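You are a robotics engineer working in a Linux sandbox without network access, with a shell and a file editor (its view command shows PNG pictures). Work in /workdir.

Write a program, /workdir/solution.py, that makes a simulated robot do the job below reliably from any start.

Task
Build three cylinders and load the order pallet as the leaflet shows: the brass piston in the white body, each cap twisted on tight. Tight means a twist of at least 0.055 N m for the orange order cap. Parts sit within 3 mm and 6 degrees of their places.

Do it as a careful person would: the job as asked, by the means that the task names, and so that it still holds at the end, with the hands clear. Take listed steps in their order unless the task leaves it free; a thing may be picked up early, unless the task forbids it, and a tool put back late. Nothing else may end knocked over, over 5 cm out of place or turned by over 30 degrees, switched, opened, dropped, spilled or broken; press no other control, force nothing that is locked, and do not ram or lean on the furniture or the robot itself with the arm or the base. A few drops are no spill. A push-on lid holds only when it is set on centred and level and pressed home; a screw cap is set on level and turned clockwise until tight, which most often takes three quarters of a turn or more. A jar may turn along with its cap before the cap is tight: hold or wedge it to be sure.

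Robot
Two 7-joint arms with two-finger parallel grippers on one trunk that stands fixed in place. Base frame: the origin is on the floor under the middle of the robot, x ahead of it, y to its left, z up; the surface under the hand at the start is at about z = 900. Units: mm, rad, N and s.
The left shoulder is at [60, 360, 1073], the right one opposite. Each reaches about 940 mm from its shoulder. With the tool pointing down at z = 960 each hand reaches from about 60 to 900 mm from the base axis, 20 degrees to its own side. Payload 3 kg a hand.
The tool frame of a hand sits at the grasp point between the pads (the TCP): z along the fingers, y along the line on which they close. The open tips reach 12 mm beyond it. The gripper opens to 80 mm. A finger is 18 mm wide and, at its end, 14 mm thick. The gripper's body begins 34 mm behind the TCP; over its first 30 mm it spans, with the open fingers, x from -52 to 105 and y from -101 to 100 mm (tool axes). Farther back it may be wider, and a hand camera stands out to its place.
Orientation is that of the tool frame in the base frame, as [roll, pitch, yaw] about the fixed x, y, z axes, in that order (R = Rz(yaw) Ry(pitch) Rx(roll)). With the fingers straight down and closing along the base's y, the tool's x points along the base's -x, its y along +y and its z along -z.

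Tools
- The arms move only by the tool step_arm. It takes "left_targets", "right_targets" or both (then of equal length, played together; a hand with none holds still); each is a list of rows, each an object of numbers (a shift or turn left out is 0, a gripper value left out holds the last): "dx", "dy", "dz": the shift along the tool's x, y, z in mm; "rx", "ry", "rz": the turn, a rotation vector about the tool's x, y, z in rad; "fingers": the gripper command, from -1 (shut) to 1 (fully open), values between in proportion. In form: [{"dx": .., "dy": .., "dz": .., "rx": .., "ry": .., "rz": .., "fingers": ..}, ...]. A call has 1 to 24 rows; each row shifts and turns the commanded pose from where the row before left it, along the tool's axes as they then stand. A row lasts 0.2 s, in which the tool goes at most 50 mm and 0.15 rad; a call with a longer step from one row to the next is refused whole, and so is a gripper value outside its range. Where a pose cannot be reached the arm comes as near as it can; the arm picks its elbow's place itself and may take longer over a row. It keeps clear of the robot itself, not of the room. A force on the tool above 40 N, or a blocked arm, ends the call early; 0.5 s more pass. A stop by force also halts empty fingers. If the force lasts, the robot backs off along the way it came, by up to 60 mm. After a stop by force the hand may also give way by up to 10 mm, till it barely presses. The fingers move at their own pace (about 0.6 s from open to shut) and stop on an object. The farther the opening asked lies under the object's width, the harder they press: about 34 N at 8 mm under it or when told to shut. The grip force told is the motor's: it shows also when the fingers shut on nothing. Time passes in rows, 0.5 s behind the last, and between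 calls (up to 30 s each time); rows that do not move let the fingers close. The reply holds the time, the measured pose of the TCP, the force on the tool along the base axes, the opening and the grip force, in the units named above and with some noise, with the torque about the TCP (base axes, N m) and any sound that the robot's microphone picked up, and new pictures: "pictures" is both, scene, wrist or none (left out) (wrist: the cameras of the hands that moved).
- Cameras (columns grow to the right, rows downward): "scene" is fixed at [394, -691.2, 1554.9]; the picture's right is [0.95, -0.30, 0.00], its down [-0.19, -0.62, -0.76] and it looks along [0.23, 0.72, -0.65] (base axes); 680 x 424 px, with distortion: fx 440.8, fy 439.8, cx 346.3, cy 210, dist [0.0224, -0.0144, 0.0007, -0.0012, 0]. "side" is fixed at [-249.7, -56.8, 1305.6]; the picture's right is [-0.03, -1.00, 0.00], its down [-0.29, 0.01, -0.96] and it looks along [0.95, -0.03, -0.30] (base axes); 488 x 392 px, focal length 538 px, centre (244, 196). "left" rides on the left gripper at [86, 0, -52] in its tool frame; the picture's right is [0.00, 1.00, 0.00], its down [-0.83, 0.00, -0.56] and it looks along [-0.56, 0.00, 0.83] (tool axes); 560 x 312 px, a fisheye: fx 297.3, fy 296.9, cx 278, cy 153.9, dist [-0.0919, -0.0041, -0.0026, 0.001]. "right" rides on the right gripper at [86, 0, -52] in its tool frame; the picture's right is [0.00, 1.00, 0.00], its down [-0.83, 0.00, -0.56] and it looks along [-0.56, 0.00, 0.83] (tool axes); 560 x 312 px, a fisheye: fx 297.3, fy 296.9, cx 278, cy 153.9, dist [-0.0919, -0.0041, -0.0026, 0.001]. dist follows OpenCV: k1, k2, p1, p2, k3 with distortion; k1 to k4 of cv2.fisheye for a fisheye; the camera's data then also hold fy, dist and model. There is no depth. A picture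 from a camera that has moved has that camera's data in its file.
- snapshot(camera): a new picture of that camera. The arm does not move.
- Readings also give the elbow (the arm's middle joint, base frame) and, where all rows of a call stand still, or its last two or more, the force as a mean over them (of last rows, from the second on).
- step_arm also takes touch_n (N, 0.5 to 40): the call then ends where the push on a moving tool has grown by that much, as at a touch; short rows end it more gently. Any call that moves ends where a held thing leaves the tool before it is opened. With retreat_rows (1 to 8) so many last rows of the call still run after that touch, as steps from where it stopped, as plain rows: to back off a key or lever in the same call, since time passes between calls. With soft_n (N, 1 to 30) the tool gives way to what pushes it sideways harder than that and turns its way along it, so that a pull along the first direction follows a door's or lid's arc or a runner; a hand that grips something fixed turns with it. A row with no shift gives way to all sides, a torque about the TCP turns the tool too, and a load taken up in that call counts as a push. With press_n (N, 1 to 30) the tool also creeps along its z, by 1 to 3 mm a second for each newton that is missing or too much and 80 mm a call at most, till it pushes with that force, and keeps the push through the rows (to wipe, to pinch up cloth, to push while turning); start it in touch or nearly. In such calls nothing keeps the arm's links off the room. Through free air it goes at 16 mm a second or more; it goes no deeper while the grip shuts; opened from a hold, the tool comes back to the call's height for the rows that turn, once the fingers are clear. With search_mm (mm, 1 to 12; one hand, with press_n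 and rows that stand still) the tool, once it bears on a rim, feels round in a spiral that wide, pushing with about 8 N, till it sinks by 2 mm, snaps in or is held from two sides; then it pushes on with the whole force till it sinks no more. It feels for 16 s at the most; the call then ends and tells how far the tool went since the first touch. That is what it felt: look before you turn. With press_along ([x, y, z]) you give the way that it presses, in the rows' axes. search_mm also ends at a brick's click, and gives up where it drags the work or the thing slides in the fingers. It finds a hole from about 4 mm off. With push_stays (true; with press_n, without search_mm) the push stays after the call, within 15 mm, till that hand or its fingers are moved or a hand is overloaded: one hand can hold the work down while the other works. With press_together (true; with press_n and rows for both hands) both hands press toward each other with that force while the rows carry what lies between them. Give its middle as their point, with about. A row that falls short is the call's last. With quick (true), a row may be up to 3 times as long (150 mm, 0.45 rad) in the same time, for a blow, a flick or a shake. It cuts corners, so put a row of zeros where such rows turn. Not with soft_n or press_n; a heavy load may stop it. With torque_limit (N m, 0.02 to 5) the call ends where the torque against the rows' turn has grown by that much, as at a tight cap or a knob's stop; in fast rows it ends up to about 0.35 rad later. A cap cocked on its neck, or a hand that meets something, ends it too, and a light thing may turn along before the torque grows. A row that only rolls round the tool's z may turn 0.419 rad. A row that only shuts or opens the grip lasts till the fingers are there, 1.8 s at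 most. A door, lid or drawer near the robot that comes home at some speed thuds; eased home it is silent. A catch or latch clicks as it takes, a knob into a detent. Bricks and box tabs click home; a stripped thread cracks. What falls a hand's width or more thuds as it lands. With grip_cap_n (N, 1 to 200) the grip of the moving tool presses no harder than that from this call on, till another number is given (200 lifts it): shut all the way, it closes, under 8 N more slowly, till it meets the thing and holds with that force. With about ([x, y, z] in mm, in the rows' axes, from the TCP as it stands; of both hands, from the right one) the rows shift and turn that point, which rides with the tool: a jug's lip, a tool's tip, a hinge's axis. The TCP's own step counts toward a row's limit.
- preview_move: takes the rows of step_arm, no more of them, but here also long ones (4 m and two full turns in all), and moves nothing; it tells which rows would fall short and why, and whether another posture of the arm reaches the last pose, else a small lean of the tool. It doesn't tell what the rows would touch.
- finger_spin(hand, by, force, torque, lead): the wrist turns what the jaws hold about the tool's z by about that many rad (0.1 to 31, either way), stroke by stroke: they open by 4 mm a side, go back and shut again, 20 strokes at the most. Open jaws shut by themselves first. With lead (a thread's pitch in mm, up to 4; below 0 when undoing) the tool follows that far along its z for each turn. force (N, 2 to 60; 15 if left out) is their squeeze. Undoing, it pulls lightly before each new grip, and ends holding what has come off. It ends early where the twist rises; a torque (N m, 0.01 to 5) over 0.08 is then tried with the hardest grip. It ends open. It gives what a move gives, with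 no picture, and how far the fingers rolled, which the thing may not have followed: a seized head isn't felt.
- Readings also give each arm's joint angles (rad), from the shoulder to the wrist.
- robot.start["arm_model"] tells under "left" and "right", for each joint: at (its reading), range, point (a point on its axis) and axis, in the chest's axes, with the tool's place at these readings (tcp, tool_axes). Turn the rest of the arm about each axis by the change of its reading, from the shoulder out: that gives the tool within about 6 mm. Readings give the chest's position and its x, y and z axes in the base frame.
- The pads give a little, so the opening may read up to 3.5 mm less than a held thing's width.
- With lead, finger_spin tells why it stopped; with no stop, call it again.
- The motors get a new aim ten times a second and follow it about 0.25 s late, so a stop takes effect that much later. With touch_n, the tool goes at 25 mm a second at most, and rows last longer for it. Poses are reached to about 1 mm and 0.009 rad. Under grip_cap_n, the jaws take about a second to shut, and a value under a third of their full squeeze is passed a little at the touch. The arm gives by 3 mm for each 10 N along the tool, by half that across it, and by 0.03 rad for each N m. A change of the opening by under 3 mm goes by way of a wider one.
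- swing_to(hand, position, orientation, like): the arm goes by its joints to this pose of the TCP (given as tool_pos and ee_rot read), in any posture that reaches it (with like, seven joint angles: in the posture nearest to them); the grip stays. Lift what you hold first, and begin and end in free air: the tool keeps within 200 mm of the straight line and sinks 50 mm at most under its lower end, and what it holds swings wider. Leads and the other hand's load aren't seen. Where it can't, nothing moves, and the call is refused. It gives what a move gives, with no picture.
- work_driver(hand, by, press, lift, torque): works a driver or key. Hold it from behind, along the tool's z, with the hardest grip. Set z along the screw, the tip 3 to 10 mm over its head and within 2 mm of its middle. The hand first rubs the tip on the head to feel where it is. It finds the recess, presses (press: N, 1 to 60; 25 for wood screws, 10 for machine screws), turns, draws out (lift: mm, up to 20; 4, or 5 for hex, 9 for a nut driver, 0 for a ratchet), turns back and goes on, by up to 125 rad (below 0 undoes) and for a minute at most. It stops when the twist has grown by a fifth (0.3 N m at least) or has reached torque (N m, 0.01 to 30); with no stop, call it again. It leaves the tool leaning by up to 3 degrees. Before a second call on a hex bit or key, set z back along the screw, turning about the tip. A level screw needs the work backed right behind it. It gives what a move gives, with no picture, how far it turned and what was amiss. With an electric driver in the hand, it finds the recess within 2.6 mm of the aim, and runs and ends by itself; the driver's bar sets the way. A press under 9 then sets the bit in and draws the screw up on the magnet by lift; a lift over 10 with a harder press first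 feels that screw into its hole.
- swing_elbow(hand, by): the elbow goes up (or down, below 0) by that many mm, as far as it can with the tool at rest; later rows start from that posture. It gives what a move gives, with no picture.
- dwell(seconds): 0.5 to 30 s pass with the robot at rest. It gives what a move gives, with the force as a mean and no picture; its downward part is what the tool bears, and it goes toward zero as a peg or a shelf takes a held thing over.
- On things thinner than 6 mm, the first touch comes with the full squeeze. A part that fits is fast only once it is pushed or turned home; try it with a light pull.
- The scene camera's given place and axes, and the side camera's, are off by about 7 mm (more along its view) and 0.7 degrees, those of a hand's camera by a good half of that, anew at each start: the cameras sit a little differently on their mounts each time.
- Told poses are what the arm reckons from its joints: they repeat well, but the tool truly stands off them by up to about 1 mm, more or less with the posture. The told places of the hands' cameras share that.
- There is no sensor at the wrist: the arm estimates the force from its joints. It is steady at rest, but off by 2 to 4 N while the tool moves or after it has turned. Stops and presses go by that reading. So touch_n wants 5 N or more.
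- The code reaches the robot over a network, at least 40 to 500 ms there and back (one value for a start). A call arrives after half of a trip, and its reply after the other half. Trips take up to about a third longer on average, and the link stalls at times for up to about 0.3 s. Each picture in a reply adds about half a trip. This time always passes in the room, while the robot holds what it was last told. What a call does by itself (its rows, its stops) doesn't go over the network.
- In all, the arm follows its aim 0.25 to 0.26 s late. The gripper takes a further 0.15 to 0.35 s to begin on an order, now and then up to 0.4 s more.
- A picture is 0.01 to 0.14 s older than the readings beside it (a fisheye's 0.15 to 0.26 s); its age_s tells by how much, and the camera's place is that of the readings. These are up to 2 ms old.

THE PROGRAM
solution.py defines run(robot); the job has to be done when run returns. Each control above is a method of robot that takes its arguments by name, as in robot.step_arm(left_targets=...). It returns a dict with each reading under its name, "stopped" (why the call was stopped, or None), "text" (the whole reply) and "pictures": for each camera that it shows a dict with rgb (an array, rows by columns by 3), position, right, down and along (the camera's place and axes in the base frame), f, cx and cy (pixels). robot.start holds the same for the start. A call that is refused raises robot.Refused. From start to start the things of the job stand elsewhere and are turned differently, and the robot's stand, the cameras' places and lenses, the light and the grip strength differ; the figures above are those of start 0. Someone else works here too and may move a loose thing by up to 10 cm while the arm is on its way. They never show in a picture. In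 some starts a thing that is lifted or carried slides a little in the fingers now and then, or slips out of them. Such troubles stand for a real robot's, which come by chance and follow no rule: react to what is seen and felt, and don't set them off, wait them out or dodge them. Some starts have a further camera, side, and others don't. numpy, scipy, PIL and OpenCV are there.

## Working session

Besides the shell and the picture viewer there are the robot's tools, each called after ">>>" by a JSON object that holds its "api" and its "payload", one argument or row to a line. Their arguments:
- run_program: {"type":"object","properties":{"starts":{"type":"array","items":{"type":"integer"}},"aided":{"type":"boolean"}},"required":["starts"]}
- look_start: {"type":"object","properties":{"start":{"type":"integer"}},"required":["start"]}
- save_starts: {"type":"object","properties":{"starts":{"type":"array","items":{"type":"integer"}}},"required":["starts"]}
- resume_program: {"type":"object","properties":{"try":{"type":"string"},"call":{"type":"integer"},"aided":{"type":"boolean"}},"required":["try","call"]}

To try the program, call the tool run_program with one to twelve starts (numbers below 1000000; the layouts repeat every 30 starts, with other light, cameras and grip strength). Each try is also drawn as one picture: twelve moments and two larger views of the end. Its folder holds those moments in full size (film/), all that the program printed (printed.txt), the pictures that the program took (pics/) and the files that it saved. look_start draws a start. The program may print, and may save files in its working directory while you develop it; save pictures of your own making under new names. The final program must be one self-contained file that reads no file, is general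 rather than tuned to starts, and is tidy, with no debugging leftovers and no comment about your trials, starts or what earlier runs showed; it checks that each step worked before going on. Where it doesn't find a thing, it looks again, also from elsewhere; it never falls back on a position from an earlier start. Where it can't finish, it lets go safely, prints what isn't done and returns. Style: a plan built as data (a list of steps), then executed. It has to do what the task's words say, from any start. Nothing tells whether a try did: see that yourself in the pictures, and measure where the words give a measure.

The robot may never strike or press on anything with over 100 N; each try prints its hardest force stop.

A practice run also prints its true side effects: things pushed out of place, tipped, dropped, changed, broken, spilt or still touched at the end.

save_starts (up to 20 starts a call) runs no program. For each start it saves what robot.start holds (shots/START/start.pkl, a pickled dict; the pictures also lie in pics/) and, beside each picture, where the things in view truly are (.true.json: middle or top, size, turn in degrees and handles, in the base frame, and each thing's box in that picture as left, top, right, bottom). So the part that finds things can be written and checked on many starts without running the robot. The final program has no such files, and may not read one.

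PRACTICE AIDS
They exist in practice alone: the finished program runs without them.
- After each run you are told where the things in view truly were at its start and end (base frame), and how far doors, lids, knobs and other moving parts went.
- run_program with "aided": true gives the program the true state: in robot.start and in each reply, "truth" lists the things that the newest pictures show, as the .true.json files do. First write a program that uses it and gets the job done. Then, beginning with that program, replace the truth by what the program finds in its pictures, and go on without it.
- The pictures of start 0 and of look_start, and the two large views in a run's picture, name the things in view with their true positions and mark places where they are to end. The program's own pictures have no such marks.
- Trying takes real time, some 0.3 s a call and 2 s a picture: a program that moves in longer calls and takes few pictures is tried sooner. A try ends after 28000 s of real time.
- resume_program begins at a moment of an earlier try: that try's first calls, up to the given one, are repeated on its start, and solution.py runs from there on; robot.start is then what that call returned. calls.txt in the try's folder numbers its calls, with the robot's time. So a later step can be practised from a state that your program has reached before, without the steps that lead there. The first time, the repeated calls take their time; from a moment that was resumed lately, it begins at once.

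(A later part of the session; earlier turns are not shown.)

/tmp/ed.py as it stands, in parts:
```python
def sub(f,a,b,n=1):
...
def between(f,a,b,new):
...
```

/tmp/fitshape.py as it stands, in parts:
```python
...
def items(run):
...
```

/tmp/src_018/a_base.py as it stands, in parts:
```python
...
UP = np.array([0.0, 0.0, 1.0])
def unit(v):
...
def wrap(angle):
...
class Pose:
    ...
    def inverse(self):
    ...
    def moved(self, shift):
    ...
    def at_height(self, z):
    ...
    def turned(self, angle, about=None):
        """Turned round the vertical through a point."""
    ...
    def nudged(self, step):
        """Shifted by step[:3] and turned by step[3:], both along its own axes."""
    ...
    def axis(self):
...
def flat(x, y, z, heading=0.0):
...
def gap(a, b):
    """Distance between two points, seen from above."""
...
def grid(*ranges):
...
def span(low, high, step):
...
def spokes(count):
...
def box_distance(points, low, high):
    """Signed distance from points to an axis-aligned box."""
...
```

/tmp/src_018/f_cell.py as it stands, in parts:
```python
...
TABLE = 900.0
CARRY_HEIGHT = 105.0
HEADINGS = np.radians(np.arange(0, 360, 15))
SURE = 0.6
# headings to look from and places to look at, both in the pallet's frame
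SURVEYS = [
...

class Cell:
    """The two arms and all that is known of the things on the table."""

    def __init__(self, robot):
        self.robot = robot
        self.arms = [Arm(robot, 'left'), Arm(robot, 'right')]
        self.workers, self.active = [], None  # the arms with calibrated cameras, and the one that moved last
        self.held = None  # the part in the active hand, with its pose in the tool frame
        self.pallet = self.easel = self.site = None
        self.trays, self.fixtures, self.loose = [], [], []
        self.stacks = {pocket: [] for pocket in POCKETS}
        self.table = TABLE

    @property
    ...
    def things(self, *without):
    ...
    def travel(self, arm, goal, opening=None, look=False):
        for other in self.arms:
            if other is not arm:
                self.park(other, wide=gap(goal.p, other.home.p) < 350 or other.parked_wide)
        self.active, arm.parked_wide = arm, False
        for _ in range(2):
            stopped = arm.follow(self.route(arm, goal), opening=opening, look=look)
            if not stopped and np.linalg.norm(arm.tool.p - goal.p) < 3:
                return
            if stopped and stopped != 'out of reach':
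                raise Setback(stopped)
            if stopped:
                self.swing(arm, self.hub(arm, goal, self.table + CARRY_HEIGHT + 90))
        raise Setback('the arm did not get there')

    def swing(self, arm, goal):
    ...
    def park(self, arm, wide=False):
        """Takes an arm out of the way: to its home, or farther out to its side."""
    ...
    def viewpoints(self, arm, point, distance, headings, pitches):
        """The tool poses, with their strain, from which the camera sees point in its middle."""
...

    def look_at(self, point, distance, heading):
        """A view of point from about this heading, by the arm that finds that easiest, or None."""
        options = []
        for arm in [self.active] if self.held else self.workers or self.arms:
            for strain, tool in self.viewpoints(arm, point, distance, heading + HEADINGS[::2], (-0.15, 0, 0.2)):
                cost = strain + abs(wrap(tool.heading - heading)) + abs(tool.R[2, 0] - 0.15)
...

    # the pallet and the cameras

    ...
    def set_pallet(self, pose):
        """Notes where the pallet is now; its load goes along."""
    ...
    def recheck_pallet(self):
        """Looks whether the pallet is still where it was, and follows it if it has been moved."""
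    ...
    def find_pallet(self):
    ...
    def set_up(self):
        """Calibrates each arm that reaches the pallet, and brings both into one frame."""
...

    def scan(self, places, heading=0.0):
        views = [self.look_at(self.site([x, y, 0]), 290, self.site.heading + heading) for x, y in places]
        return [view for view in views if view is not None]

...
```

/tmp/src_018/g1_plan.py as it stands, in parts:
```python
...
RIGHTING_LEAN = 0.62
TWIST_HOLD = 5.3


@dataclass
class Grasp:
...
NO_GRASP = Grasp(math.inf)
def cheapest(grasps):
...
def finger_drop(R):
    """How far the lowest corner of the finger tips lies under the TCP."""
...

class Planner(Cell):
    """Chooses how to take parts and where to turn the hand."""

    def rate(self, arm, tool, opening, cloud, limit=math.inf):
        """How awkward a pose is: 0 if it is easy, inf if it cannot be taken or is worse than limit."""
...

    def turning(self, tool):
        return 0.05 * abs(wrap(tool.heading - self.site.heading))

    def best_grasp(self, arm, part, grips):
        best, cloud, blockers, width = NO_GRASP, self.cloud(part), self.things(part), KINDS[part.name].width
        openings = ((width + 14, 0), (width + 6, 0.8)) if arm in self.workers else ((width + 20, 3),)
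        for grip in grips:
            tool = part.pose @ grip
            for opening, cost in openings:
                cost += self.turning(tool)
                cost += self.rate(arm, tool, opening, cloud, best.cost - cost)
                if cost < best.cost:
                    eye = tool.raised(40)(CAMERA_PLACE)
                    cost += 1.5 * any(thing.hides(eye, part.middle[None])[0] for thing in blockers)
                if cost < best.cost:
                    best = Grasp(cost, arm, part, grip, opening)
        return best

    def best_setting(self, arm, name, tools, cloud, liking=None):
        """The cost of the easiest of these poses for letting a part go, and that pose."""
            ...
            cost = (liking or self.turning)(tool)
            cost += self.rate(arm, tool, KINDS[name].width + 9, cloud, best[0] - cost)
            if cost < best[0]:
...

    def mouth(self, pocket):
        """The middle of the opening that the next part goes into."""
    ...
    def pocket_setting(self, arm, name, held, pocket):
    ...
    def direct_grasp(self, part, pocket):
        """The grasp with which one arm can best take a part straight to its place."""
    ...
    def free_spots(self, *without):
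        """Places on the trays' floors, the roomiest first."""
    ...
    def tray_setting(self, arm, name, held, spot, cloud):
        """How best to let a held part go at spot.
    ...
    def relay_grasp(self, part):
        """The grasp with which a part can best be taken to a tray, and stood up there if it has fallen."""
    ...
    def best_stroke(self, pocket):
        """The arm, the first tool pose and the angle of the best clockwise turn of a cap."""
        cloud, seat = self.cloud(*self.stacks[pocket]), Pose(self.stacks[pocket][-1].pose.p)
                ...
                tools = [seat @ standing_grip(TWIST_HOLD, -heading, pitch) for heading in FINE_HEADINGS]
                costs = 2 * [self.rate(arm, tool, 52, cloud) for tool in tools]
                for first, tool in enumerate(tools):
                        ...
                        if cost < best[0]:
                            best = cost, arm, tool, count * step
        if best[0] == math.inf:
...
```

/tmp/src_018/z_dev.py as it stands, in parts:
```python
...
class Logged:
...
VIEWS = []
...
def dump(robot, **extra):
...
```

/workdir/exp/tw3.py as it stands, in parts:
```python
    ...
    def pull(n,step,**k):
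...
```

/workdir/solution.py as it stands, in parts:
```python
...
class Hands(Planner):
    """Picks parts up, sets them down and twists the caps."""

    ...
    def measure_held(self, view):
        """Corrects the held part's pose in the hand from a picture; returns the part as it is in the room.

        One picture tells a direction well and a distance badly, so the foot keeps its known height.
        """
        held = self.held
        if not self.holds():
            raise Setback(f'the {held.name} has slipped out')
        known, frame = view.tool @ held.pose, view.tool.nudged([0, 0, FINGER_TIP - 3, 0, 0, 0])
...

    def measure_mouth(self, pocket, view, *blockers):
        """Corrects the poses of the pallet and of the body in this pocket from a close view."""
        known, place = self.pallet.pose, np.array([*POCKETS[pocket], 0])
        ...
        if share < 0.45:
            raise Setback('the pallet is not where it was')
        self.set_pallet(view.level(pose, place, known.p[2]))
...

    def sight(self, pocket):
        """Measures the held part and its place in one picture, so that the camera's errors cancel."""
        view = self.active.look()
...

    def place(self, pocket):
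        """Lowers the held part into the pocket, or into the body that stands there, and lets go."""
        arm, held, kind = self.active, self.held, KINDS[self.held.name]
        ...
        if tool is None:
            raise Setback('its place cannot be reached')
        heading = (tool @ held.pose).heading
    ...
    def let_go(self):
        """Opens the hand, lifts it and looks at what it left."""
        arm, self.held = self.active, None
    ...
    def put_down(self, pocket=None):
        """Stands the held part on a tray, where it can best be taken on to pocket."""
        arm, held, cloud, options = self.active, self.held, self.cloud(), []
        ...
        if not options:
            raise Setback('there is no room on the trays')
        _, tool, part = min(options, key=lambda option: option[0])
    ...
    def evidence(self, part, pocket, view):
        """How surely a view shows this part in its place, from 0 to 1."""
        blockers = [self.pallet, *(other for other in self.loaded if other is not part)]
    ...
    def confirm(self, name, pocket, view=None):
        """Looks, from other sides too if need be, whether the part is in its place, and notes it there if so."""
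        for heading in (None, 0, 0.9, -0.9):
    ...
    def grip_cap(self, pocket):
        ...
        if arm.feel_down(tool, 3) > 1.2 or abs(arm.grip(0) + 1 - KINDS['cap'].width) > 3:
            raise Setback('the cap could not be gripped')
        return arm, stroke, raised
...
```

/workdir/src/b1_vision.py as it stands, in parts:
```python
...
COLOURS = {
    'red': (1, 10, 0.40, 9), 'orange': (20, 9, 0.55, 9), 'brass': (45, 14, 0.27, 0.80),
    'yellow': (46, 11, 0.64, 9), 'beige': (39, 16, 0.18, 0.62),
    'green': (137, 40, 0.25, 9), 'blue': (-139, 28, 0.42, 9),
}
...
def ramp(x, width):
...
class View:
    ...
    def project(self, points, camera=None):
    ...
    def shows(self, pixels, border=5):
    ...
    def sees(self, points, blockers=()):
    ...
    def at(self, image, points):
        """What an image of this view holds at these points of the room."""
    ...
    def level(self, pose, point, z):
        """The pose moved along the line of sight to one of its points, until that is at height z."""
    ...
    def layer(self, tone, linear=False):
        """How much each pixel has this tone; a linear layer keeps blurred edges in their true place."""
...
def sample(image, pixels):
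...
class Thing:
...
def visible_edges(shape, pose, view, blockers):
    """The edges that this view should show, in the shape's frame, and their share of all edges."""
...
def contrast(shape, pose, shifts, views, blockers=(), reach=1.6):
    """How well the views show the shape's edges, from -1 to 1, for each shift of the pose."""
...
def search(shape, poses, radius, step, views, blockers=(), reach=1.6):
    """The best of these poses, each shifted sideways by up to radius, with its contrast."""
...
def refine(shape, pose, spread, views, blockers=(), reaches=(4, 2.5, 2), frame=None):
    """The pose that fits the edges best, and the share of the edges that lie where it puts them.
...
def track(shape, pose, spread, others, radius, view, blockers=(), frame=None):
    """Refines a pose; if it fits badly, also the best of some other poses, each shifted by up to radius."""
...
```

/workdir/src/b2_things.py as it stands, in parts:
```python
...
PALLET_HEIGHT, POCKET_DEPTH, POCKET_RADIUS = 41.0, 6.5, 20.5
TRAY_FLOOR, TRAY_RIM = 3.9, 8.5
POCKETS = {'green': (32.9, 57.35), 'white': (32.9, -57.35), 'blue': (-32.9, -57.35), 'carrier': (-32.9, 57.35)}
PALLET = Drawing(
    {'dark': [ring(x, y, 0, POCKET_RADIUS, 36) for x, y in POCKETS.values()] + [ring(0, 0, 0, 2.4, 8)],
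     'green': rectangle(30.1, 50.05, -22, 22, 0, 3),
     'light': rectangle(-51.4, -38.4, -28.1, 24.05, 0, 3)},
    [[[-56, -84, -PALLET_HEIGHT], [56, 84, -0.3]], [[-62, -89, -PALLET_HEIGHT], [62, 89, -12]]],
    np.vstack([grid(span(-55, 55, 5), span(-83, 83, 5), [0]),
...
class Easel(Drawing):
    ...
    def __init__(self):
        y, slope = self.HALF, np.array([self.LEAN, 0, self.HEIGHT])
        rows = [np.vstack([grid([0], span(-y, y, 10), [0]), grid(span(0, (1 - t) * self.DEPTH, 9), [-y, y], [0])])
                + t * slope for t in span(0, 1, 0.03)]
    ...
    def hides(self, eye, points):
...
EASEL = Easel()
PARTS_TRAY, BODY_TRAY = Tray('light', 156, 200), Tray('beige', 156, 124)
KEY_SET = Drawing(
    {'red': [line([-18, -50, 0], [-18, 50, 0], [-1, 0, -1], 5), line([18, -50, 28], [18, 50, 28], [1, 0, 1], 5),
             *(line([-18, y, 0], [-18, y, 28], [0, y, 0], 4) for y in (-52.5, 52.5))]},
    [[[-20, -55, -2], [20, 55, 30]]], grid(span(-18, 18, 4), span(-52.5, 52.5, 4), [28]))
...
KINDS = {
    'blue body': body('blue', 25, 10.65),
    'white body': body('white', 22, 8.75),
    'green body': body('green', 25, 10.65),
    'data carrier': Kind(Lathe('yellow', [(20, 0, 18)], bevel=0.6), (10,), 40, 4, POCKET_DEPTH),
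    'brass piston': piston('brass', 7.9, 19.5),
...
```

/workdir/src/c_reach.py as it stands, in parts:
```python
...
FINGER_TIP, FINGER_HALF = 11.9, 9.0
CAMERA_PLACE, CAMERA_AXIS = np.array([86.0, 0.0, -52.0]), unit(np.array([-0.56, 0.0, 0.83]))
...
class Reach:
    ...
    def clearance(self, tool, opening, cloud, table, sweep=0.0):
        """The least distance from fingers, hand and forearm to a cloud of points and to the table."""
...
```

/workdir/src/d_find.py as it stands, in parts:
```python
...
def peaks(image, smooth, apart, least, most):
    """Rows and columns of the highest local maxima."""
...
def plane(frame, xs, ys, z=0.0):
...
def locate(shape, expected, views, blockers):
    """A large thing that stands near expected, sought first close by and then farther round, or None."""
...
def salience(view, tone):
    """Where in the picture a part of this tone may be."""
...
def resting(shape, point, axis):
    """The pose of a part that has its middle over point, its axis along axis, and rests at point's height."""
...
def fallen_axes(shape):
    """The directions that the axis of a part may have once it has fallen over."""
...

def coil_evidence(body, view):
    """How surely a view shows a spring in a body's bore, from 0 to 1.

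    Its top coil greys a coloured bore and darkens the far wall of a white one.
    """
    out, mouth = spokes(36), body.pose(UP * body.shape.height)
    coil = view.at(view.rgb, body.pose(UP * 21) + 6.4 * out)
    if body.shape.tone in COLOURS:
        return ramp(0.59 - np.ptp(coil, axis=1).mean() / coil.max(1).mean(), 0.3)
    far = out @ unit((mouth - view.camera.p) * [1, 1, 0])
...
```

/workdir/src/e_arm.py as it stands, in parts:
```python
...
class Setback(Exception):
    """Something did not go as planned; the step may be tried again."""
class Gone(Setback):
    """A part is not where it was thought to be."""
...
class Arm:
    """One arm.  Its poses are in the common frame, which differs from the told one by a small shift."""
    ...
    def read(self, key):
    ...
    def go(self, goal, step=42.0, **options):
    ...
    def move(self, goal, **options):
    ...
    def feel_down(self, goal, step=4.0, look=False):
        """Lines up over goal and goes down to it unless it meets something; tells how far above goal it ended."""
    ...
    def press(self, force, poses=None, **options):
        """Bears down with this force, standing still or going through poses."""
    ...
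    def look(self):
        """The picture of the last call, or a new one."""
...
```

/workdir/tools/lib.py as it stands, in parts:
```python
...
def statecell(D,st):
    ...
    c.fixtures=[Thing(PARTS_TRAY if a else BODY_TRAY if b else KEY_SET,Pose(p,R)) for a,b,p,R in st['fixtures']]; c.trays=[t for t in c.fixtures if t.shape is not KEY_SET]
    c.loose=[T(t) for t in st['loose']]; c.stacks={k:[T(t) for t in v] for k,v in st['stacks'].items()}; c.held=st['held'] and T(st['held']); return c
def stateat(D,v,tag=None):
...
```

```bash
cd /workdir; python3 - <<'E'
exec(open('/workdir/tools/ed.py').read())
between('d_find.py','def coil_evidence',None,'''def coil_evidence(body, view):
    """How surely a view shows a spring in a body's bore, from 0 to 1: it greys a coloured bore, darkens a white one."""
    out, coil = spokes(36), body.pose(UP * 21)
    if body.shape.tone in COLOURS:
        colours = view.at(view.rgb, coil + 6.4 * out)
        return ramp(0.59 - np.ptp(colours, axis=1).mean() / colours.max(1).mean(), 0.3)
    rim = view.at(view.rgb, body.pose(UP * body.shape.height) + 11 * out)
    return ramp(0.19 - view.at(view.rgb, coil + 5.8 * out).mean() / np.median(rim), 0.15)
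''')
sub('b2_things.py',"""        rows = [np.vstack([grid([0], span(-y, y, 10), [0]), grid(span(0, (1 - t) * self.DEPTH, 9), [-y, y], [0])])""",
"""        rows = [np.vstack([grid([-3], span(-y, y, 10), [0]), grid(span(0, (1 - t) * self.DEPTH, 9), [-y, y], [0])])""")
# ---- cell
between('f_cell.py',"SURE = 0.6\n","\n\nclass Cell","")
sub('f_cell.py',"""        self.stacks = {pocket: [] for pocket in POCKETS}
        self.table = TABLE
""","""        self.doubtful = []  # what may be parts that lie in an odd way
        self.stacks = {pocket: [] for pocket in POCKETS}
        self.twists = {pocket: [] for pocket in POCKETS}  # what each pull on a cap took
        self.table = TABLE
""")
sub('f_cell.py',"""        raise Setback('the arm did not get there')
""","""        arm.reach.snags.append(goal)
        raise Setback('the arm did not get there')
""")
between('f_cell.py',"    def look_at(","    # the pallet and the cameras",'''    def hidden(self, point, tool, *without):
        """Whether a known thing stands between a point and the camera of this tool pose."""
        return any(thing.hides(tool(CAMERA_PLACE), point[None])[0] for thing in self.things(*without))

    def look_at(self, point, distance, heading):
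        """A view of point from about this heading, by the arm that finds that easiest, or None."""
        options = []
        for arm in [self.active] if self.held else self.workers or self.arms:
            for strain, tool in self.viewpoints(arm, point, distance, heading + HEADINGS[::2], (-0.15, 0, 0.2)):
                cost = strain + abs(wrap(tool.heading - heading)) + abs(tool.R[2, 0] - 0.15)
                cost += 3 * (distance < 250 and self.hidden(point, tool))
                options.append((cost + 0.5 * (arm is not self.active), arm, tool))
        if not options:
            return None
        _, arm, tool = min(options, key=lambda option: option[0])
        self.travel(arm, tool, opening=None if self.held else 80, look=True)
        return arm.look()

''')
s=open('/workdir/src/f_cell.py').read(); i=s.index("\n    def scan("); open('/workdir/src/f_cell.py','w').write(s[:i])
import os; os.rename('/workdir/src/f_cell.py','/workdir/src/f1_cell.py')
open('/workdir/src/f2_scout.py','w').write('''

# ---------------------------------------------------------------- looking for the parts

SURE, FAINT = 0.6, 0.3
CAP_LEAN = 0.15  # of a cap that rests on a tray's rim
SIDES = (0.0, 0.9, -0.9)  # headings to look from, in the pallet's frame
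# the places to look at from each of these sides
SURVEYS = [
    [(0, 260), (130, 260), (100, 20), (-30, 20), (-10, -210), (160, -230)],
    [(200, -240), (60, -300), (-60, -150), (90, -40), (-60, 120), (60, 200), (100, 350)],
    [(200, 320), (0, 350), (80, 120), (-70, 20), (90, -40), (20, -180), (100, -330)],
]


class Scout(Cell):
    """Finds and measures the things round the pallet."""

    def scan(self, places, side):
        views = [self.look_at(self.site([x, y, 0]), 290, self.site.heading + side) for x, y in places]
        return [view for view in views if view is not None]

    def find_fixtures(self, views):
        """Finds the leaflet, the trays and the key set, which the hand has to keep clear of."""
        def near(shape, x, y):
            return locate(shape, self.site @ flat(x, y, 0), views, [self.pallet])

        self.easel = near(EASEL, 142, 35) or self.easel
        self.trays = [tray for tray in (near(PARTS_TRAY, 10, -206), near(BODY_TRAY, 10, 168)) if tray]
        self.fixtures = [thing for thing in (*self.trays, near(KEY_SET, 117, 54)) if thing]

    def floor(self, points):
        """The height of what lies under these points: table, tray, pallet or its load."""
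        z = np.full(np.shape(points)[:-1], self.table)
        for tray in self.trays:
            z = np.where((np.abs(tray.pose.local(points)[..., :2]) < tray.shape.half).all(-1), z + TRAY_FLOOR, z)
        local = self.pallet.pose.local(points)[..., :2]
        z = np.where((np.abs(local) < [55, 83]).all(-1), self.pallet.pose.p[2], z)
        z = z - POCKET_DEPTH * (np.linalg.norm(np.abs(local) - POCKETS['green'], axis=-1) < POCKET_RADIUS - 6)
        for part in self.loaded:
            over = np.linalg.norm(part.pose.local(points)[..., :2], axis=-1) < part.shape.radius
            z = np.maximum(z, over * (part.pose.p[2] + part.shape.height))
        return z

    def grounded(self, point):
        return np.array([*point[:2], float(self.floor(point))])

    def rests(self, part, point):
        """The poses in which a part may rest at point: as it was seen, and a cap also leaning on a tray's rim."""
        if part.name != 'cap' or part.fallen:
            return [resting(part.shape, self.grounded(point), part.pose.axis)]
        poses = [resting(part.shape, self.grounded(point), UP)]
        for tray in self.trays:
            local = tray.pose.local(point)
            beyond = np.abs(local[:2]) - tray.shape.half
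            k = beyond.argmax()
            if -24 < beyond[k] < 22:
                away = tray.pose.R[:, k] * np.sign(local[k] * beyond[k])
                poses.append(resting(part.shape, self.grounded(point), unit(UP + CAP_LEAN * away)))
        return poses

    def match(self, name, point, views, radius=8):
        """The part of this kind that best explains the views near point: upright if it can be, else fallen."""
        shape, ground = KINDS[name].shape, self.grounded(point)
        blockers, middle = self.things(*self.loose), UP * shape.height / 2
        views = sorted((view for view in views if view.sees(ground[None] + middle, blockers)[0]),
                       key=lambda view: np.linalg.norm(view.camera.p - ground))[:3]
        score, pose = search(shape, [resting(shape, ground, UP)], radius, 1.6, views, blockers)
        if 0.12 < score < 0.8:
            poses = [resting(shape, ground, axis) for axis in fallen_axes(shape)]
            _, fallen = search(shape, poses, 6, 2, views, blockers)
            poses = [fallen.turned(angle, fallen(middle)) for angle in (-0.17, 0, 0.17)]
            other, fallen = search(shape, poses, 1, 1, views, blockers)
            if other > score + 0.08:
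                score, pose = other, fallen
        score, pose = search(shape, [pose], 1, 0.5, views, blockers)
        return Thing(shape, pose, name, score)

    def measure(self, part, views, radius):
        """Corrects a loose part's pose from close views; returns how well it fits them."""
        shape, blockers, middle = part.shape, self.things(part), UP * part.shape.height / 2
        score, pose = search(shape, [part.pose], radius, 1, views, blockers, 2.5)
        fits, spread = [], [3, 3, 1, 0, 0, 0.2 * part.fallen]
        for rest in self.rests(part, pose(middle)):
            pose, share = refine(shape, rest, spread, views, blockers, (5, 3, 2), Pose(rest(middle)))
            fits.append((share, views[-1].level(pose, middle, rest(middle)[2])))
        share, pose = max(fits, key=lambda fit: fit[0])
        if min(score, share) > FAINT:
            part.pose = pose
        return min(score, share)

    def spots(self, names, views):
        """For each kind of part, the places where the views show something of its tone and size."""
        points = plane(self.site, np.arange(-150, 330, 2), np.arange(-420, 460, 2))
        points[..., 2] = self.floor(points) + 9
        vacant = np.ones(points.shape[:2], bool)
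        for part in self.loose:
            vacant &= np.linalg.norm((points - part.middle)[..., :2], axis=2) > part.shape.radius
        spots = {name: [] for name in names}
        for view in views:
            pixels, way = view.project(points), points - view.camera.p
            clear = vacant & view.shows(pixels) & (np.linalg.norm(way, axis=2) < np.minimum(-1.9 * way[..., 2], 430))
            clear[clear] = view.sees(points[clear], self.things(*self.loose))
            for name in names:
                shape = KINDS[name].shape
                image = sample(salience(view, shape.tone), pixels) * clear
                for spot in peaks(image, shape.radius / 3, int(shape.radius) | 1, 0.1, 24):
                    if all(gap(points[spot], other) > 5 for other in spots[name]):
                        spots[name].append(points[spot])
        return spots

    def has_room(self, part):
        """Whether a part can be there at all.  Only a cap is sought on a body: a bore looks like a spring."""
        if part.name != 'cap' and any(gap(part.middle, other.middle) < other.shape.radius for other in self.loaded):
            return False
        boxes = [box_distance(thing.pose.local(part.middle), *box)
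                 for thing in (self.easel, *self.fixtures) for box in thing.shape.boxes]
        return min(boxes) > 3 and all(math.dist(part.middle, other.middle) > 0.6 * (part.shape.radius + other.shape.radius)
                                      for other in self.loose)

    def witnesses(self, part, views):
        """How many of the views show a part clearly."""
        blockers = self.things(part)
        return sum(contrast(part.shape, part.pose, grid([-1, 0, 1], [-1, 0, 1], [0]), [view], blockers).max() > SURE
                   for view in views)

    def verify(self, part):
        """Takes a close look at a supposed part; tells whether it is real."""
        view = self.look_at(part.middle, 190, self.site.heading) or self.look_at(part.middle, 300, self.site.heading)
        if view is None:
            return False
        seen = self.match(part.name, part.middle, [view])
        part.pose, part.score = seen.pose, self.measure(seen, [view], 2)
        return part.score > SURE

    def missing(self, needed):
        return needed - Counter(part.name for part in (*self.loose, *self.loaded))

    def add_parts(self, views, needed):
        """Notes the missing parts that the views show; what only one view shows is looked at closely first."""
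        spots = self.spots(self.missing(needed), views)
        found = [self.match(name, spot, views) for name in spots for spot in spots[name]]
        looks = 0
        for part in sorted(found, key=lambda part: -part.score):
            refuted = any(other.name == part.name and gap(other.middle, part.middle) < 10 for other in self.doubtful)
            if part.score < 0.45 or refuted or not self.missing(needed)[part.name] or not self.has_room(part):
                continue
            if part.score > 0.75 and self.witnesses(part, views) > 1:
                self.loose.append(part)
            elif looks < 4:
                looks += 1
                (self.loose if self.verify(part) else self.doubtful).append(part)

    def survey(self, needed):
        """Finds the loose parts anew, from more and more sides as long as one is missing."""
        self.loose, self.doubtful, views = [], [], []
        for side, places in zip(SIDES, SURVEYS):
            views += self.scan(places, side)
            if len(self.fixtures) < 3:
                self.find_fixtures(views)
            self.add_parts(views, needed)
            if not self.missing(needed):
                return

    def seek(self, needed, name, near):
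        """Looks for a missing part round a point, and then everywhere."""
        self.doubtful, views = [], []
        for side in SIDES:
            views += self.scan([self.site.local(near)[:2]], side)
            self.add_parts(views, needed & Counter({name: needed[name]}))
            if not self.missing(needed)[name]:
                return
        self.survey(needed)

    def trust(self, name):
        """For want of a better one, takes the likeliest of the doubtful parts of this kind for real."""
        parts = [part for part in self.doubtful if part.name == name and part.score > FAINT and self.has_room(part)]
        if parts:
            self.loose.append(max(parts, key=lambda part: part.score))
''')
sub('f2_scout.py',"needed & Counter({name: needed[name]})","Counter({name: needed[name]})")
# ---- planner
sub('g1_plan.py',"class Planner(Cell)","class Planner(Scout)")
sub('g1_plan.py',"TWIST_HOLD = 5.3\n","TWIST_HOLD = 5.3\nPULL = 0.3  # a cap is turned in pulls of this angle\n")
between('g1_plan.py',"    def rate(","    def turning",'''    def rate(self, arm, tool, name, opening, cloud, limit=math.inf):
        """How awkward a pose for gripping or letting go is: 0 if easy, inf if impossible or worse than limit."""
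        cost = arm.reach.strain(tool)
        if cost < limit:
            cost = max(cost, arm.reach.strain(tool.at_height(self.table + CARRY_HEIGHT)))
        if cost >= limit:
            return math.inf
        room = arm.reach.clearance(tool, opening, cloud, self.table, (opening - KINDS[name].width) / 2)
        return cost + 0.4 * max(0, 8 - room) + 6 * max(0, 1.5 - room) if room > -1 else math.inf

''')
between('g1_plan.py',"    def best_grasp(","    def best_setting",'''    def best_grasp(self, arm, part, grips):
        best, cloud, width = NO_GRASP, self.cloud(part), KINDS[part.name].width
        openings = ((width + 14, 0), (width + 6, 0.8)) if arm in self.workers else ((width + 20, 3),)
        for grip in grips:
            tool = part.pose @ grip
            for opening, cost in openings:
                cost += self.turning(tool)
                cost += self.rate(arm, tool, part.name, opening, cloud, best.cost - cost)
                if cost < best.cost:
                    cost += sum(1.5 * self.hidden(part.middle, tool.raised(height), part) for height in (30, 75))
                if cost < best.cost:
                    best = Grasp(cost, arm, part, grip, opening)
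        return best

''')
sub('g1_plan.py',"self.rate(arm, tool, KINDS[name].width + 9, cloud, best[0] - cost)","self.rate(arm, tool, name, KINDS[name].width + 9, cloud, best[0] - cost)")
sub('g1_plan.py',"self.rate(arm, tool, 52, cloud)","self.rate(arm, tool, 'cap', 52, cloud)")
sub('g1_plan.py','"""The arm, the first tool pose and the angle of the best clockwise turn of a cap."""','"""The arm, the first tool pose and the number of pulls for the best clockwise turn of a cap."""')
sub('g1_plan.py',"best = cost, arm, tool, count * step","best = cost, arm, tool, int(count * step / PULL)")
E
cat > src/g2_hands.py <<'E'


# ---------------------------------------------------------------- handling the parts

HIGH_LOOK = 75.0
CAP_FLANGE, CAP_GRIP = 4.3, 3.0
PECKS = [(0, 0), (0, 0), (1.2, 0), (-1.2, 0)]  # where to try a hole, in the tool's axes
# Pressed down, a body is wedged in its pocket and turns along only under about twice the 0.055 N m of a
# tight cap.  The twist asked for lies above that figure by as much as its reading is unsteady.
WEDGING_PRESS, LEAST_PULLS, TIGHT_TWIST = 28, 6, 0.07


class Hands(Planner):
    """Picks parts up, sets them down and twists the caps."""

    def check(self, part, arm, views, radius):
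        """Makes sure that a part is still where it was seen.  Only a calibrated camera may correct its pose."""
        view, blockers, exact = views[-1], self.things(part), arm in self.workers
        for tray in self.trays if exact and len(views) == 1 else ():
            pose, share = refine(tray.shape, tray.pose, [1, 1, 0, 0, 0, 0.005], views, self.things(tray))
            tray.pose = pose if share > SURE else tray.pose
        if exact and self.measure(part, views, radius) <= FAINT:
            raise Gone(part)
        if visible_edges(part.shape, part.pose, view, blockers)[1] > 0.4:
            if search(part.shape, [part.pose], 1 if exact else 12, 1, [view], blockers, 2.5)[0] < FAINT:
                raise Gone(part)

    def approach(self, grasp):
        """Looks at the part twice on the way down, and ends with the open fingers round it."""
        arm, part = grasp.arm, grasp.part
        self.travel(arm, (part.pose @ grasp.grip).raised(HIGH_LOOK), opening=grasp.opening + 20, look=True)
        views = [arm.look()]
        self.check(part, arm, views, 7)
        tool = part.pose @ grasp.grip
        if self.rate(arm, tool, part.name, grasp.opening, self.cloud(part)) > grasp.cost + 4:
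            return False
        over = part.cloud[:, 2].max() + finger_drop(tool.R) - tool.p[2] + 8
        arm.move(tool.raised(over + 8), opening=grasp.opening, look=True)
        views.append(arm.look())
        self.check(part, arm, views, 2)
        tool = part.pose @ grasp.grip
        arm.move(tool.raised(over))
        if arm.feel_down(tool) > 2.5:
            raise Gone(part)
        return True

    def pick(self, grasp):
        """Grips a part and checks its width.  Gives up if a close look shows that this grasp does not suit."""
        arm, part = grasp.arm, grasp.part
        try:
            if not self.approach(grasp):
                return False
            held = Thing(part.shape, arm.tool.inverse() @ part.pose, part.name)
            if not KINDS[part.name].fits(arm.grip(0)):
                arm.grip(grasp.opening)
                raise Gone(part)
        except Setback:
            arm.reach.snags.append(part.pose @ grasp.grip)
            raise
        self.loose.remove(part)
        self.held = held
        return True

    def holds(self):
        return self.held is not None and self.active.opening > KINDS[self.held.name].width - 4

    def measure_held(self, view, felt):
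        """Corrects the held part's pose in the hand from a picture; returns the part as it is in the room.

        One picture tells a direction well and a distance badly.  So the part is taken to have kept its height,
        or, if that would put it far aside and its height was not just felt, to have slid straight down.
        """
        held, eye = self.held, view.camera.p
        if not self.holds():
            raise Setback(f'the {held.name} has slipped out')
        known, pads = view.tool @ held.pose, view.tool.nudged([0, 0, FINGER_TIP - 3, 0, 0, 0])
        slid = [pads.nudged([0, 0, down, 0, tilt, 0]) @ pads.inverse() @ known
                for down in span(-4, 10, 1.5) for tilt in span(-0.3, 0.3, 0.1)]
        pose, held.score = track(held.shape, known, [2, 1.5, 2, 0.005, 0.02, 0], slid, 2, view, frame=pads)
        if held.score > FAINT:
            pinch = known.local(pads.p) * UP
            seen, was = pose(pinch), known(pinch)
            by_height, by_reach = (was - eye)[2] / (seen - eye)[2], gap(was, eye) / gap(seen, eye)
            scale = by_height if felt or abs(by_height - by_reach) * gap(seen, eye) < 2 else by_reach
            held.pose = view.tool.inverse() @ pose.moved((seen - eye) * (scale - 1))
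            if held.score > 0.75:  # the part is truly midway between the fingers
                self.active.mount[0] -= 0.25 * held.pose(pinch)[1]
        return Thing(held.shape, view.tool @ held.pose)

    def measure_mouth(self, pocket, view, *blockers):
        """Corrects the poses of the pallet and of the body in this pocket from a close view."""
        known, place = self.pallet.pose, np.array([*POCKETS[pocket], 0])
        others = [known.turned(angle, known(place)) for angle in span(-0.08, 0.08, 0.02)]
        pose, share = track(PALLET, known, [2, 2, 2, 0, 0, 0.02], others, 7, view, [*self.loaded, *blockers])
        if share < 0.45:
            raise Setback('the pallet is not where it was')
        self.set_pallet(view.level(pose, place, known.p[2]))
        self.pallet.score = share
        if self.stacks[pocket]:
            body, *inside = self.stacks[pocket]
            others = [part for part in self.loaded if part is not body and (part not in inside or part.name == 'cap')]
            seat = self.pallet.pose @ flat(*POCKETS[pocket], -POCKET_DEPTH)
            pose, body.score = refine(body.shape, seat, [1, 1, 1, 0, 0, 0], [view], [self.pallet, *others, *blockers])
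            pose = view.level(pose, UP * body.shape.height, seat.p[2] + body.shape.height)
            body.pose = pose if body.score > FAINT else seat

    def sight(self, pocket, felt=False):
        """Measures the held part and its place in one picture, so that the camera's errors cancel."""
        view = self.active.look()
        self.measure_mouth(pocket, view, self.measure_held(view, felt))

    def place(self, pocket):
        """Lowers the held part into the pocket, or into the body that stands there, and lets go."""
        arm, held, kind = self.active, self.held, KINDS[self.held.name]
        _, tool = self.pocket_setting(arm, held.name, held.pose, pocket)
        if tool is None:
            raise Setback('its place cannot be reached')
        heading, felt = (tool @ held.pose).heading, False

        def over(height):
            return flat(*self.mouth(pocket), heading).raised(height) @ held.pose.inverse()

        def deepest():
            """How deep the part can go before the finger tips meet the rim."""
            return min(kind.sink + 1.5, over(0).p[2] - finger_drop(tool.R) - self.mouth(pocket)[2] - 0.7)

        def depth():
            return over(0).p[2] - arm.tool.p[2]

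        def entered():
            return depth() > min(kind.entered, deepest() - 1)

        self.travel(arm, over(24), look=True)
        self.sight(pocket)
        for x, y in PECKS:
            arm.feel_down(over(8), look=True)
            self.sight(pocket, felt)
            aside = tool.R @ [x, y, 0] * [1, 1, 0]
            arm.feel_down(over(2).moved(aside), 2)
            arm.feel_down(over(-deepest()).moved(aside), 2)
            if entered():
                return self.let_go()
            felt = depth() > -10
            if felt:  # it stands on the rim, which tells how far it hangs out of the fingers
                rise = depth() - 0.5 * bool(self.stacks[pocket])
                held.pose = arm.tool.inverse() @ (arm.tool @ held.pose).raised(rise)
        arm.press(8, [], search_mm=3)
        if not entered():
            raise Setback(f'the {held.name} does not go in')
        arm.press(1)
        return self.let_go()

    def let_go(self):
        """Opens the hand, lifts it and looks at what it left."""
        arm, self.held = self.active, None
        arm.grip(arm.opening + 10)
        arm.move(arm.tool.raised(50), look=True)
        return arm.look()

    def put_down(self, pocket=None):
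        """Stands the held part on a tray, where it can best be taken on to pocket."""
        arm, held, cloud, options = self.active, self.held, self.cloud(), []
        for spot in self.free_spots():
            cost, tool = self.tray_setting(arm, held.name, held.pose, spot, cloud)
            if tool is not None:
                part = Thing(held.shape, Pose(spot), held.name)
                options.append((cost + (min(self.direct_grasp(part, pocket).cost, 20) if pocket else 0), tool, part))
            if options and options[-1][0] < 1.5 or len(options) > 8 and min(o[0] for o in options) < 20:
                break
        if not options:
            raise Setback('there is no room on the trays')
        _, tool, part = min(options, key=lambda option: option[0])
        self.travel(arm, tool.raised(22))
        arm.feel_down(tool.raised(-0.3), 2)
        view = self.let_go()
        if arm in self.workers:
            part = self.match(part.name, part.pose.p, [view], 12)
        self.loose.append(part)

    def seated(self, name, pocket):
        return Thing(KINDS[name].shape, Pose(self.mouth(pocket) - UP * KINDS[name].sink), name)

    def evidence(self, part, pocket, view):
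        """How surely a view shows this part in its place, from 0 to 1."""
        if part.name == 'spring':
            return coil_evidence(self.stacks[pocket][0], view)
        if 'piston' in part.name:
            return view.at(view.layer(part.shape.tone), part.pose(spokes(8) * 2 + UP * part.shape.height)).mean()
        poses = [part.pose, part.pose.raised(CAP_FLANGE)] if part.name == 'cap' else [part.pose]
        return search(part.shape, poses, 2, 0.5, [view], [self.pallet, *self.loaded])[0]

    def confirm(self, name, pocket, view=None, least=0.45):
        """Looks, from other sides too if need be, whether the part is in its place, and notes it there if so."""
        for side in (None, *SIDES):
            if side is not None:
                view = self.look_at(self.mouth(pocket) + 12 * UP, 160, self.pallet.pose.heading + side)
            if view is not None:
                self.measure_mouth(pocket, view, self.seated(name, pocket))
                part = self.seated(name, pocket)
                evidence = self.evidence(part, pocket, view)
                if evidence > least:
                    self.stacks[pocket].append(part)
                    return True
        return False

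    def grip_cap(self, pocket):
        """Feels whether a cap is seated in its body, and grips its rim; returns the arm and how often it can pull."""
        body, cap = self.stacks[pocket][0], self.stacks[pocket][-1]
        arm, tool, pulls = self.best_stroke(pocket)
        grip = Pose(cap.pose.p).inverse() @ tool
        self.travel(arm, tool.raised(40), opening=60, look=True)
        self.measure_mouth(pocket, arm.look())
        cap.pose = self.seated('cap', pocket).pose
        top = cap.pose.p[2] + cap.shape.height
        tool = (cap.pose @ grip).at_height(top + finger_drop(tool.R))
        arm.move(tool.raised(14), opening=0)
        raised = arm.feel_down(tool.raised(-5), 2) - 5
        if abs(raised) > 2.2:
            cap.pose = cap.pose.raised(CAP_FLANGE)
            self.loose.append(self.stacks[pocket].pop())
            self.twists[pocket].clear()
            raise Setback('the cap is not seated in its body')
        arm.move(tool.raised(raised + 8), opening=54, look=True)
        view = arm.look()
        pose, cap.score = refine(cap.shape, cap.pose, [1, 1, 1, 0, 0, 0], [view], [body])
        pose = view.level(pose, UP * cap.shape.height, top)
        tool = (pose @ grip).at_height(top + raised - CAP_GRIP - FINGER_TIP * tool.R[2, 2])
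        if arm.feel_down(tool, 3) > 1.2 or not KINDS['cap'].fits(arm.grip(0)):
            raise Setback('the cap could not be gripped')
        return arm, pulls

    def is_tight(self, pocket):
        """Whether a cap has been turned well past the end of its thread, with enough twist at the last."""
        twists = self.twists[pocket]
        return len(twists) >= LEAST_PULLS and np.mean(twists[-3:]) > TIGHT_TWIST

    def tighten(self, pocket):
        """One clockwise stroke on a cap, which ends once the cap is tight."""
        arm, pulls = self.grip_cap(pocket)
        height = arm.tool.p[2]
        try:
            arm.press(WEDGING_PRESS)
            for _ in range(pulls):
                twist = arm.twist(PULL, WEDGING_PRESS)
                if abs(arm.tool.p[2] - height) > 5 or not KINDS['cap'].fits(arm.opening):
                    raise Setback('the fingers have slipped on the cap')
                self.twists[pocket].append(twist)
                if self.is_tight(pocket):
                    break
        finally:
            arm.press(1)
        self.let_go()
E
cat > src/h_job.py <<'E'


# ---------------------------------------------------------------- the job

@dataclass(frozen=True)
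class Step:
    action: str
    part: str
    pocket: str = ''

    def __str__(self):
        return f'{self.action} the {self.part}' + (f' ({self.pocket} pocket)' if self.pocket else '')


CYLINDERS = {'blue': 'red piston', 'white': 'brass piston', 'green': 'red piston'}
PLAN = [
    Step('find', 'pallet'),
    Step('calibrate', 'cameras'),
    Step('survey', 'table'),
    *(Step('load', f'{colour} body', colour) for colour in CYLINDERS),
    *(Step('load', piston, colour) for colour, piston in CYLINDERS.items()),
    *(Step('load', 'spring', colour) for colour in CYLINDERS),
    *(Step(action, 'cap', colour) for colour in CYLINDERS for action in ('load', 'tighten')),
    Step('load', 'data carrier', 'carrier'),
    *(Step('inspect', 'cap', colour) for colour in CYLINDERS),
]
NEEDED = Counter(step.part for step in PLAN if step.action == 'load')
ATTEMPTS = 12


class Job:
    """Carries out the plan.  Each action tells whether its step is done yet, or raises a Setback."""

    def __init__(self, robot):
        self.cell = Hands(robot)
        self.setback = None  # one that has not been recovered from yet
        self.trouble_spot = None  # where the hand was at the last setback

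    def find(self, step):
        self.cell.find_pallet()
        return True

    def calibrate(self, step):
        self.cell.set_up()
        return True

    def survey(self, step):
        self.cell.survey(NEEDED)
        return True

    def retrace(self, step):
        """Looks for a lost part; tells whether it turns out to be in its place already."""
        cell = self.cell
        if cell.confirm(step.part, step.pocket, least=SURE):
            return True
        cell.seek(NEEDED, step.part, cell.pallet.pose.p if self.trouble_spot is None else self.trouble_spot)
        if cell.missing(NEEDED)[step.part]:
            if cell.confirm(step.part, step.pocket, least=FAINT):
                return True
            cell.trust(step.part)
        return False

    def load(self, step):
        cell = self.cell
        if cell.missing(NEEDED)[step.part] and self.retrace(step):
            return True
        parts = [part for part in cell.loose if part.name == step.part]
        parts = [part for part in parts if part.middle[2] > cell.table + 30] or parts  # clear the pallet first
        direct = cheapest([NO_GRASP, *(cell.direct_grasp(part, step.pocket) for part in parts)])
        relay = cheapest([NO_GRASP, *(cell.relay_grasp(part) for part in parts if direct.cost > 7)])
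        if relay.cost + 3 < direct.cost:
            if cell.pick(relay):
                cell.put_down(step.pocket)
            return False
        if direct is NO_GRASP:
            cell.survey(NEEDED)
            raise Setback(f'no {step.part} is in sight and in reach')
        if not cell.pick(direct):
            return False
        if not cell.confirm(step.part, step.pocket, cell.place(step.pocket)):
            raise Setback(f'the {step.part} is not in its place')
        return True

    def tighten(self, step):
        cell = self.cell
        if cell.stacks[step.pocket][-1].name == step.part or self.load(step):
            cell.tighten(step.pocket)
        return cell.is_tight(step.pocket)

    def inspect(self, step):
        stack = self.cell.stacks[step.pocket]
        if stack[-1].name == step.part:
            stack.pop()
        return self.cell.confirm(step.part, step.pocket)

    def free_hand(self):
        """Sets down what the hand holds, or else just opens it, and lifts it clear."""
        cell, arm = self.cell, self.cell.active
        if cell.holds():
            cell.put_down()
        elif arm is not None:
            cell.held = None
            arm.grip(arm.opening + 10)
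            arm.go(arm.tool.at_height(max(arm.tool.p[2], cell.table + CARRY_HEIGHT)))

    def recover(self):
        """Gets the hand empty and clear, and finds again what has been moved."""
        cell, setback = self.cell, self.setback
        if isinstance(setback, Gone):
            cell.loose.remove(setback.part)
        self.setback = None
        self.free_hand()
        if cell.fixtures:
            cell.recheck_pallet()
        if isinstance(setback, Gone):
            cell.seek(NEEDED, setback.part.name, setback.part.pose.p)

    def persist(self, step):
        """Tries a step until it has worked; tells whether it did."""
        for _ in range(ATTEMPTS):
            try:
                if self.setback is not None:
                    self.recover()
                if getattr(self, step.action)(step):
                    return True
            except Exception as setback:
                print(f'setback, {step}: {setback}')
                self.setback, self.trouble_spot = setback, self.cell.active and self.cell.active.tool.p
        return False

    def withdraw(self):
        """Lets go of what is still held, as low as the hand gets, and takes both hands away."""
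        cell = self.cell
        try:
            self.free_hand()
        except Setback:
            arm = cell.active
            arm.feel_down(arm.tool.at_height(cell.table + FINGER_TIP))
            arm.grip(arm.opening + 10)
        for arm in cell.arms:
            cell.park(arm)

    def carry_out(self):
        """Goes through the plan; a step is left out if one that it builds on has failed."""
        undone = []
        for step in PLAN:
            if any(other.pocket in ('', step.pocket) for other in undone) or not self.persist(step):
                undone.append(step)
        print('not done: ' + '; '.join(map(str, undone)) if undone else 'done')
        self.withdraw()


def run(robot):
    Job(robot).carry_out()
E
cat > exp/full.py <<'E'
def _truth(robot):
    T=robot.last.get('truth') or []; return (T['things'] if isinstance(T,dict) else T)
def _near(robot,p,r=25):
    return ' | '.join('%s %s y%d t%d z%s'%(t['name'].split()[0],[int(v) for v in t['centre'][:2]],t['yaw'],t['tilt'],[int(v) for v in t['foot_top_z']]) for t in _truth(robot) if t['size'][0]<45 and gap(t['centre'],p)<r)
def trace(cls,name,after=None,before=None):
    f=getattr(cls,name)
    def g(s,*a,**k):
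        R=s.robot
        if before: print('#%d t%.0f %s>'%(len(R.log),R.last['clock'],name),before(s,*a,**k))
        try: r=f(s,*a,**k)
        except Setback as e:
            print('#%d   %s raised %s'%(len(R.log),name,str(e)[:80])); raise
        if after: print('#%d   %s:'%(len(R.log),name),after(s,r,*a,**k))
        return r
    setattr(cls,name,g)
STATE=[]
def _snap(s,tag,v,**k):
    P=lambda t:(t.name,t.pose.p,t.pose.R)
    STATE.append(dict(tag=tag,v=v,pallet=P(s.pallet),stacks={a:[P(t) for t in b] for a,b in s.stacks.items()},loose=[P(t) for t in s.loose],held=s.held and P(s.held),easel=P(s.easel),fixtures=[(t.shape is PARTS_TRAY,t.shape is BODY_TRAY,t.pose.p,t.pose.R) for t in s.fixtures],table=s.table,**k)); return ''
def _tl(s,t): return 'h%d p%.2f'%(math.degrees(wrap(t.heading-s.site.heading)),-t.R[2,0])
def _held(s): return 'held %s ax %s sh%.2f'%(s.held.pose.p,s.held.pose.axis[:2]*57.3,s.held.score) if s.held else 'gave up'
def _pl(s,L): return [(p.name,round(float(p.score),2),*map(int,s.site.local(p.middle)[:2]))+(('L%d'%math.degrees(p.pose.lean),) if p.fallen else ()) for p in L]
trace(Cell,'set_up',lambda s,r:[(a.name,a.mount[:3],np.degrees(a.mount[3:]),a.shift) for a in s.workers]+[s.pallet.pose.p])
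trace(Scout,'survey',lambda s,r,n:str(_pl(s,s.loose))+' missing %s'%dict(s.missing(n))+_snap(s,'survey',len(VIEWS)))
trace(Scout,'seek',lambda s,r,*a:str(_pl(s,s.loose[-1:]))+_snap(s,'seek',len(VIEWS)))
trace(Scout,'verify',lambda s,r,p:'%s %s'%(r,_pl(s,[p])))
trace(Hands,'pick',lambda s,r,g:'w%.1f '%g.arm.opening+_held(s),lambda s,g:'%s %s at %s cost %.1f %s open %.0f'%(g.arm.name,g.part.name,s.site.local(g.part.pose.p),g.cost,_tl(s,g.part.pose@g.grip),g.opening))
trace(Scout,'measure',lambda s,r,p,v,rad:'v%d %.2f %s lean %.0f  T %s'%(v[-1].index,r,p.pose.p,math.degrees(p.pose.lean),_near(s.robot,p.pose.p))+_snap(s,'measure',v[-1].index,part=(p.name,p.pose.p,p.pose.R)))
trace(Hands,'measure_held',lambda s,r,v,f:'v%d '%v.index+_held(s)+' w%.1f%s'%(s.active.opening,' FELT'*bool(f)))
trace(Hands,'measure_mouth',lambda s,r,k,v,*b:'v%d pallet %s %.2f sh%.2f'%(v.index,s.pallet.pose.p[:2],math.degrees(s.pallet.pose.heading),s.pallet.score)+(' body %s sh%.2f'%(s.pallet.pose.local(s.stacks[k][0].pose.p)[:2]-POCKETS[k],s.stacks[k][0].score) if s.stacks[k] else '')+' '+_tl(s,v.tool)+_snap(s,'mouth',v.index,pocket=k))
trace(Hands,'place',lambda s,r,k:'v%d T %s'%(r.index,_near(s.robot,s.mouth(k))))
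trace(Hands,'evidence',lambda s,r,p,k,v:'v%d %s %s %.2f'%(v.index,p.name,k,r)+_snap(s,'evidence',v.index,pocket=k,name=p.name))
trace(Hands,'put_down',lambda s,r,*a:'%s'%_pl(s,s.loose[-1:]))
trace(Hands,'grip_cap',lambda s,r,k:'%s pulls %d w%.1f %s z %.1f'%(r[0].name,r[1],r[0].opening,_tl(s,r[0].tool),r[0].tool.p[2]))
trace(Hands,'tighten',lambda s,r,k:'%s %s T %s'%(s.is_tight(k),np.array(s.twists[k]),_near(s.robot,s.mouth(k))))
trace(Arm,'feel_down',lambda s,r,g,*a,**k:'short %.1f err %s F %s'%(r,(s.tool.R.T@(s.tool([0,0,24])-g([0,0,24])))[:2],s.read('contact_force')))
trace(Arm,'twist',lambda s,r,a,p:'%.2f z %.1f w%.1f F %s'%(r,s.tool.p[2],s.opening,s.read('contact_force')))
_rows=Arm.rows
def rows(s,r,**k):
    x=_rows(s,r,**k)
    if 'search_mm' in k: print('#%d   SEARCH'%len(s.robot.log),[l[:70] for l in s.reply['text'].split('\n') if not l.startswith(('left','right','chest','clock'))])
    if k.get('press_n')==1: print('#%d   eased z %.1f F %s'%(len(s.robot.log),s.tool.p[2],s.read('contact_force')))
    return x
Arm.rows=rows
_recover=Job.recover
def recover(s):
    import traceback
    if not isinstance(s.setback,Setback): print('BUG',''.join(traceback.format_exception(s.setback))[-900:])
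    _recover(s)
Job.recover=recover
def run(robot):
    import traceback
    robot=Logged(robot); job=Job(robot)
    try: job.carry_out()
    except Exception: print('BUG',traceback.format_exc())
    print('END t',robot.last['clock'],len(robot.log))
    c=job.cell
    dump(robot,site=c.site and (c.site.p,c.site.R),state=STATE)
E
sed -i 's/c.loose=\[T(t) for t in st/c.doubtful=[]; c.loose=[T(t) for t in st/' tools/lib.py; tools/build.sh full; awk 'length>120{print FILENAME": "FNR}' src/[a-y]*.py; cat /tmp/p1.py
```

```text
1997 solution.py
src/d_find.py: 36
src/f2_scout.py: 118
exec(open('/workdir/tools/lib.py').read())
for s in map(int,sys.argv[1:]):
    c=simcell(s); c.active=c.workers[0]; out=[]; t0=time.time()
    for st in PLAN[3:]:
        if st.action=='tighten':
            a,tool,k=c.best_stroke(st.pocket); 
            if k<1.9 or abs(tool.R[2,0])>.01: out.append(f'tw {st.pocket} {a.name[0]} {k:.1f} p{-tool.R[2,0]:.1f}')
            continue
        if st.action!='load': continue
        parts=[p for p in c.loose if p.name==st.part]; kind=KINDS[st.part]
        if parts:
            g=min((c.direct_grasp(p,st.pocket) for p in parts),key=lambda g:g.cost)
            if g.cost>6:
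                r=min((c.relay_grasp(p) for p in parts),key=lambda g:g.cost)
                out.append(f'{st.part} {[c.site.local(p.pose.p)[:2].round() for p in parts]} direct {g.cost:.1f} RELAY {r.cost:.1f}'+(f' {r.arm.name[0]} p{-(r.part.pose@r.grip).R[2,0]:.1f}' if r.arm else ' NONE'))
                if r.cost+2<g.cost: g=r
            elif g.cost>3: out.append(f'{st.part} {g.cost:.1f} p{-g.grip.R[2,0]:.1f}')
            c.loose.remove(g.part or parts[0]); c.active=g.arm or c.active
        else: out.append(st.part+' unseen')
        c.stacks[st.pocket].append(c.seated(st.part,st.pocket))
    print(s,'%.0fs'%(time.time()-t0),out,flush=True)
```

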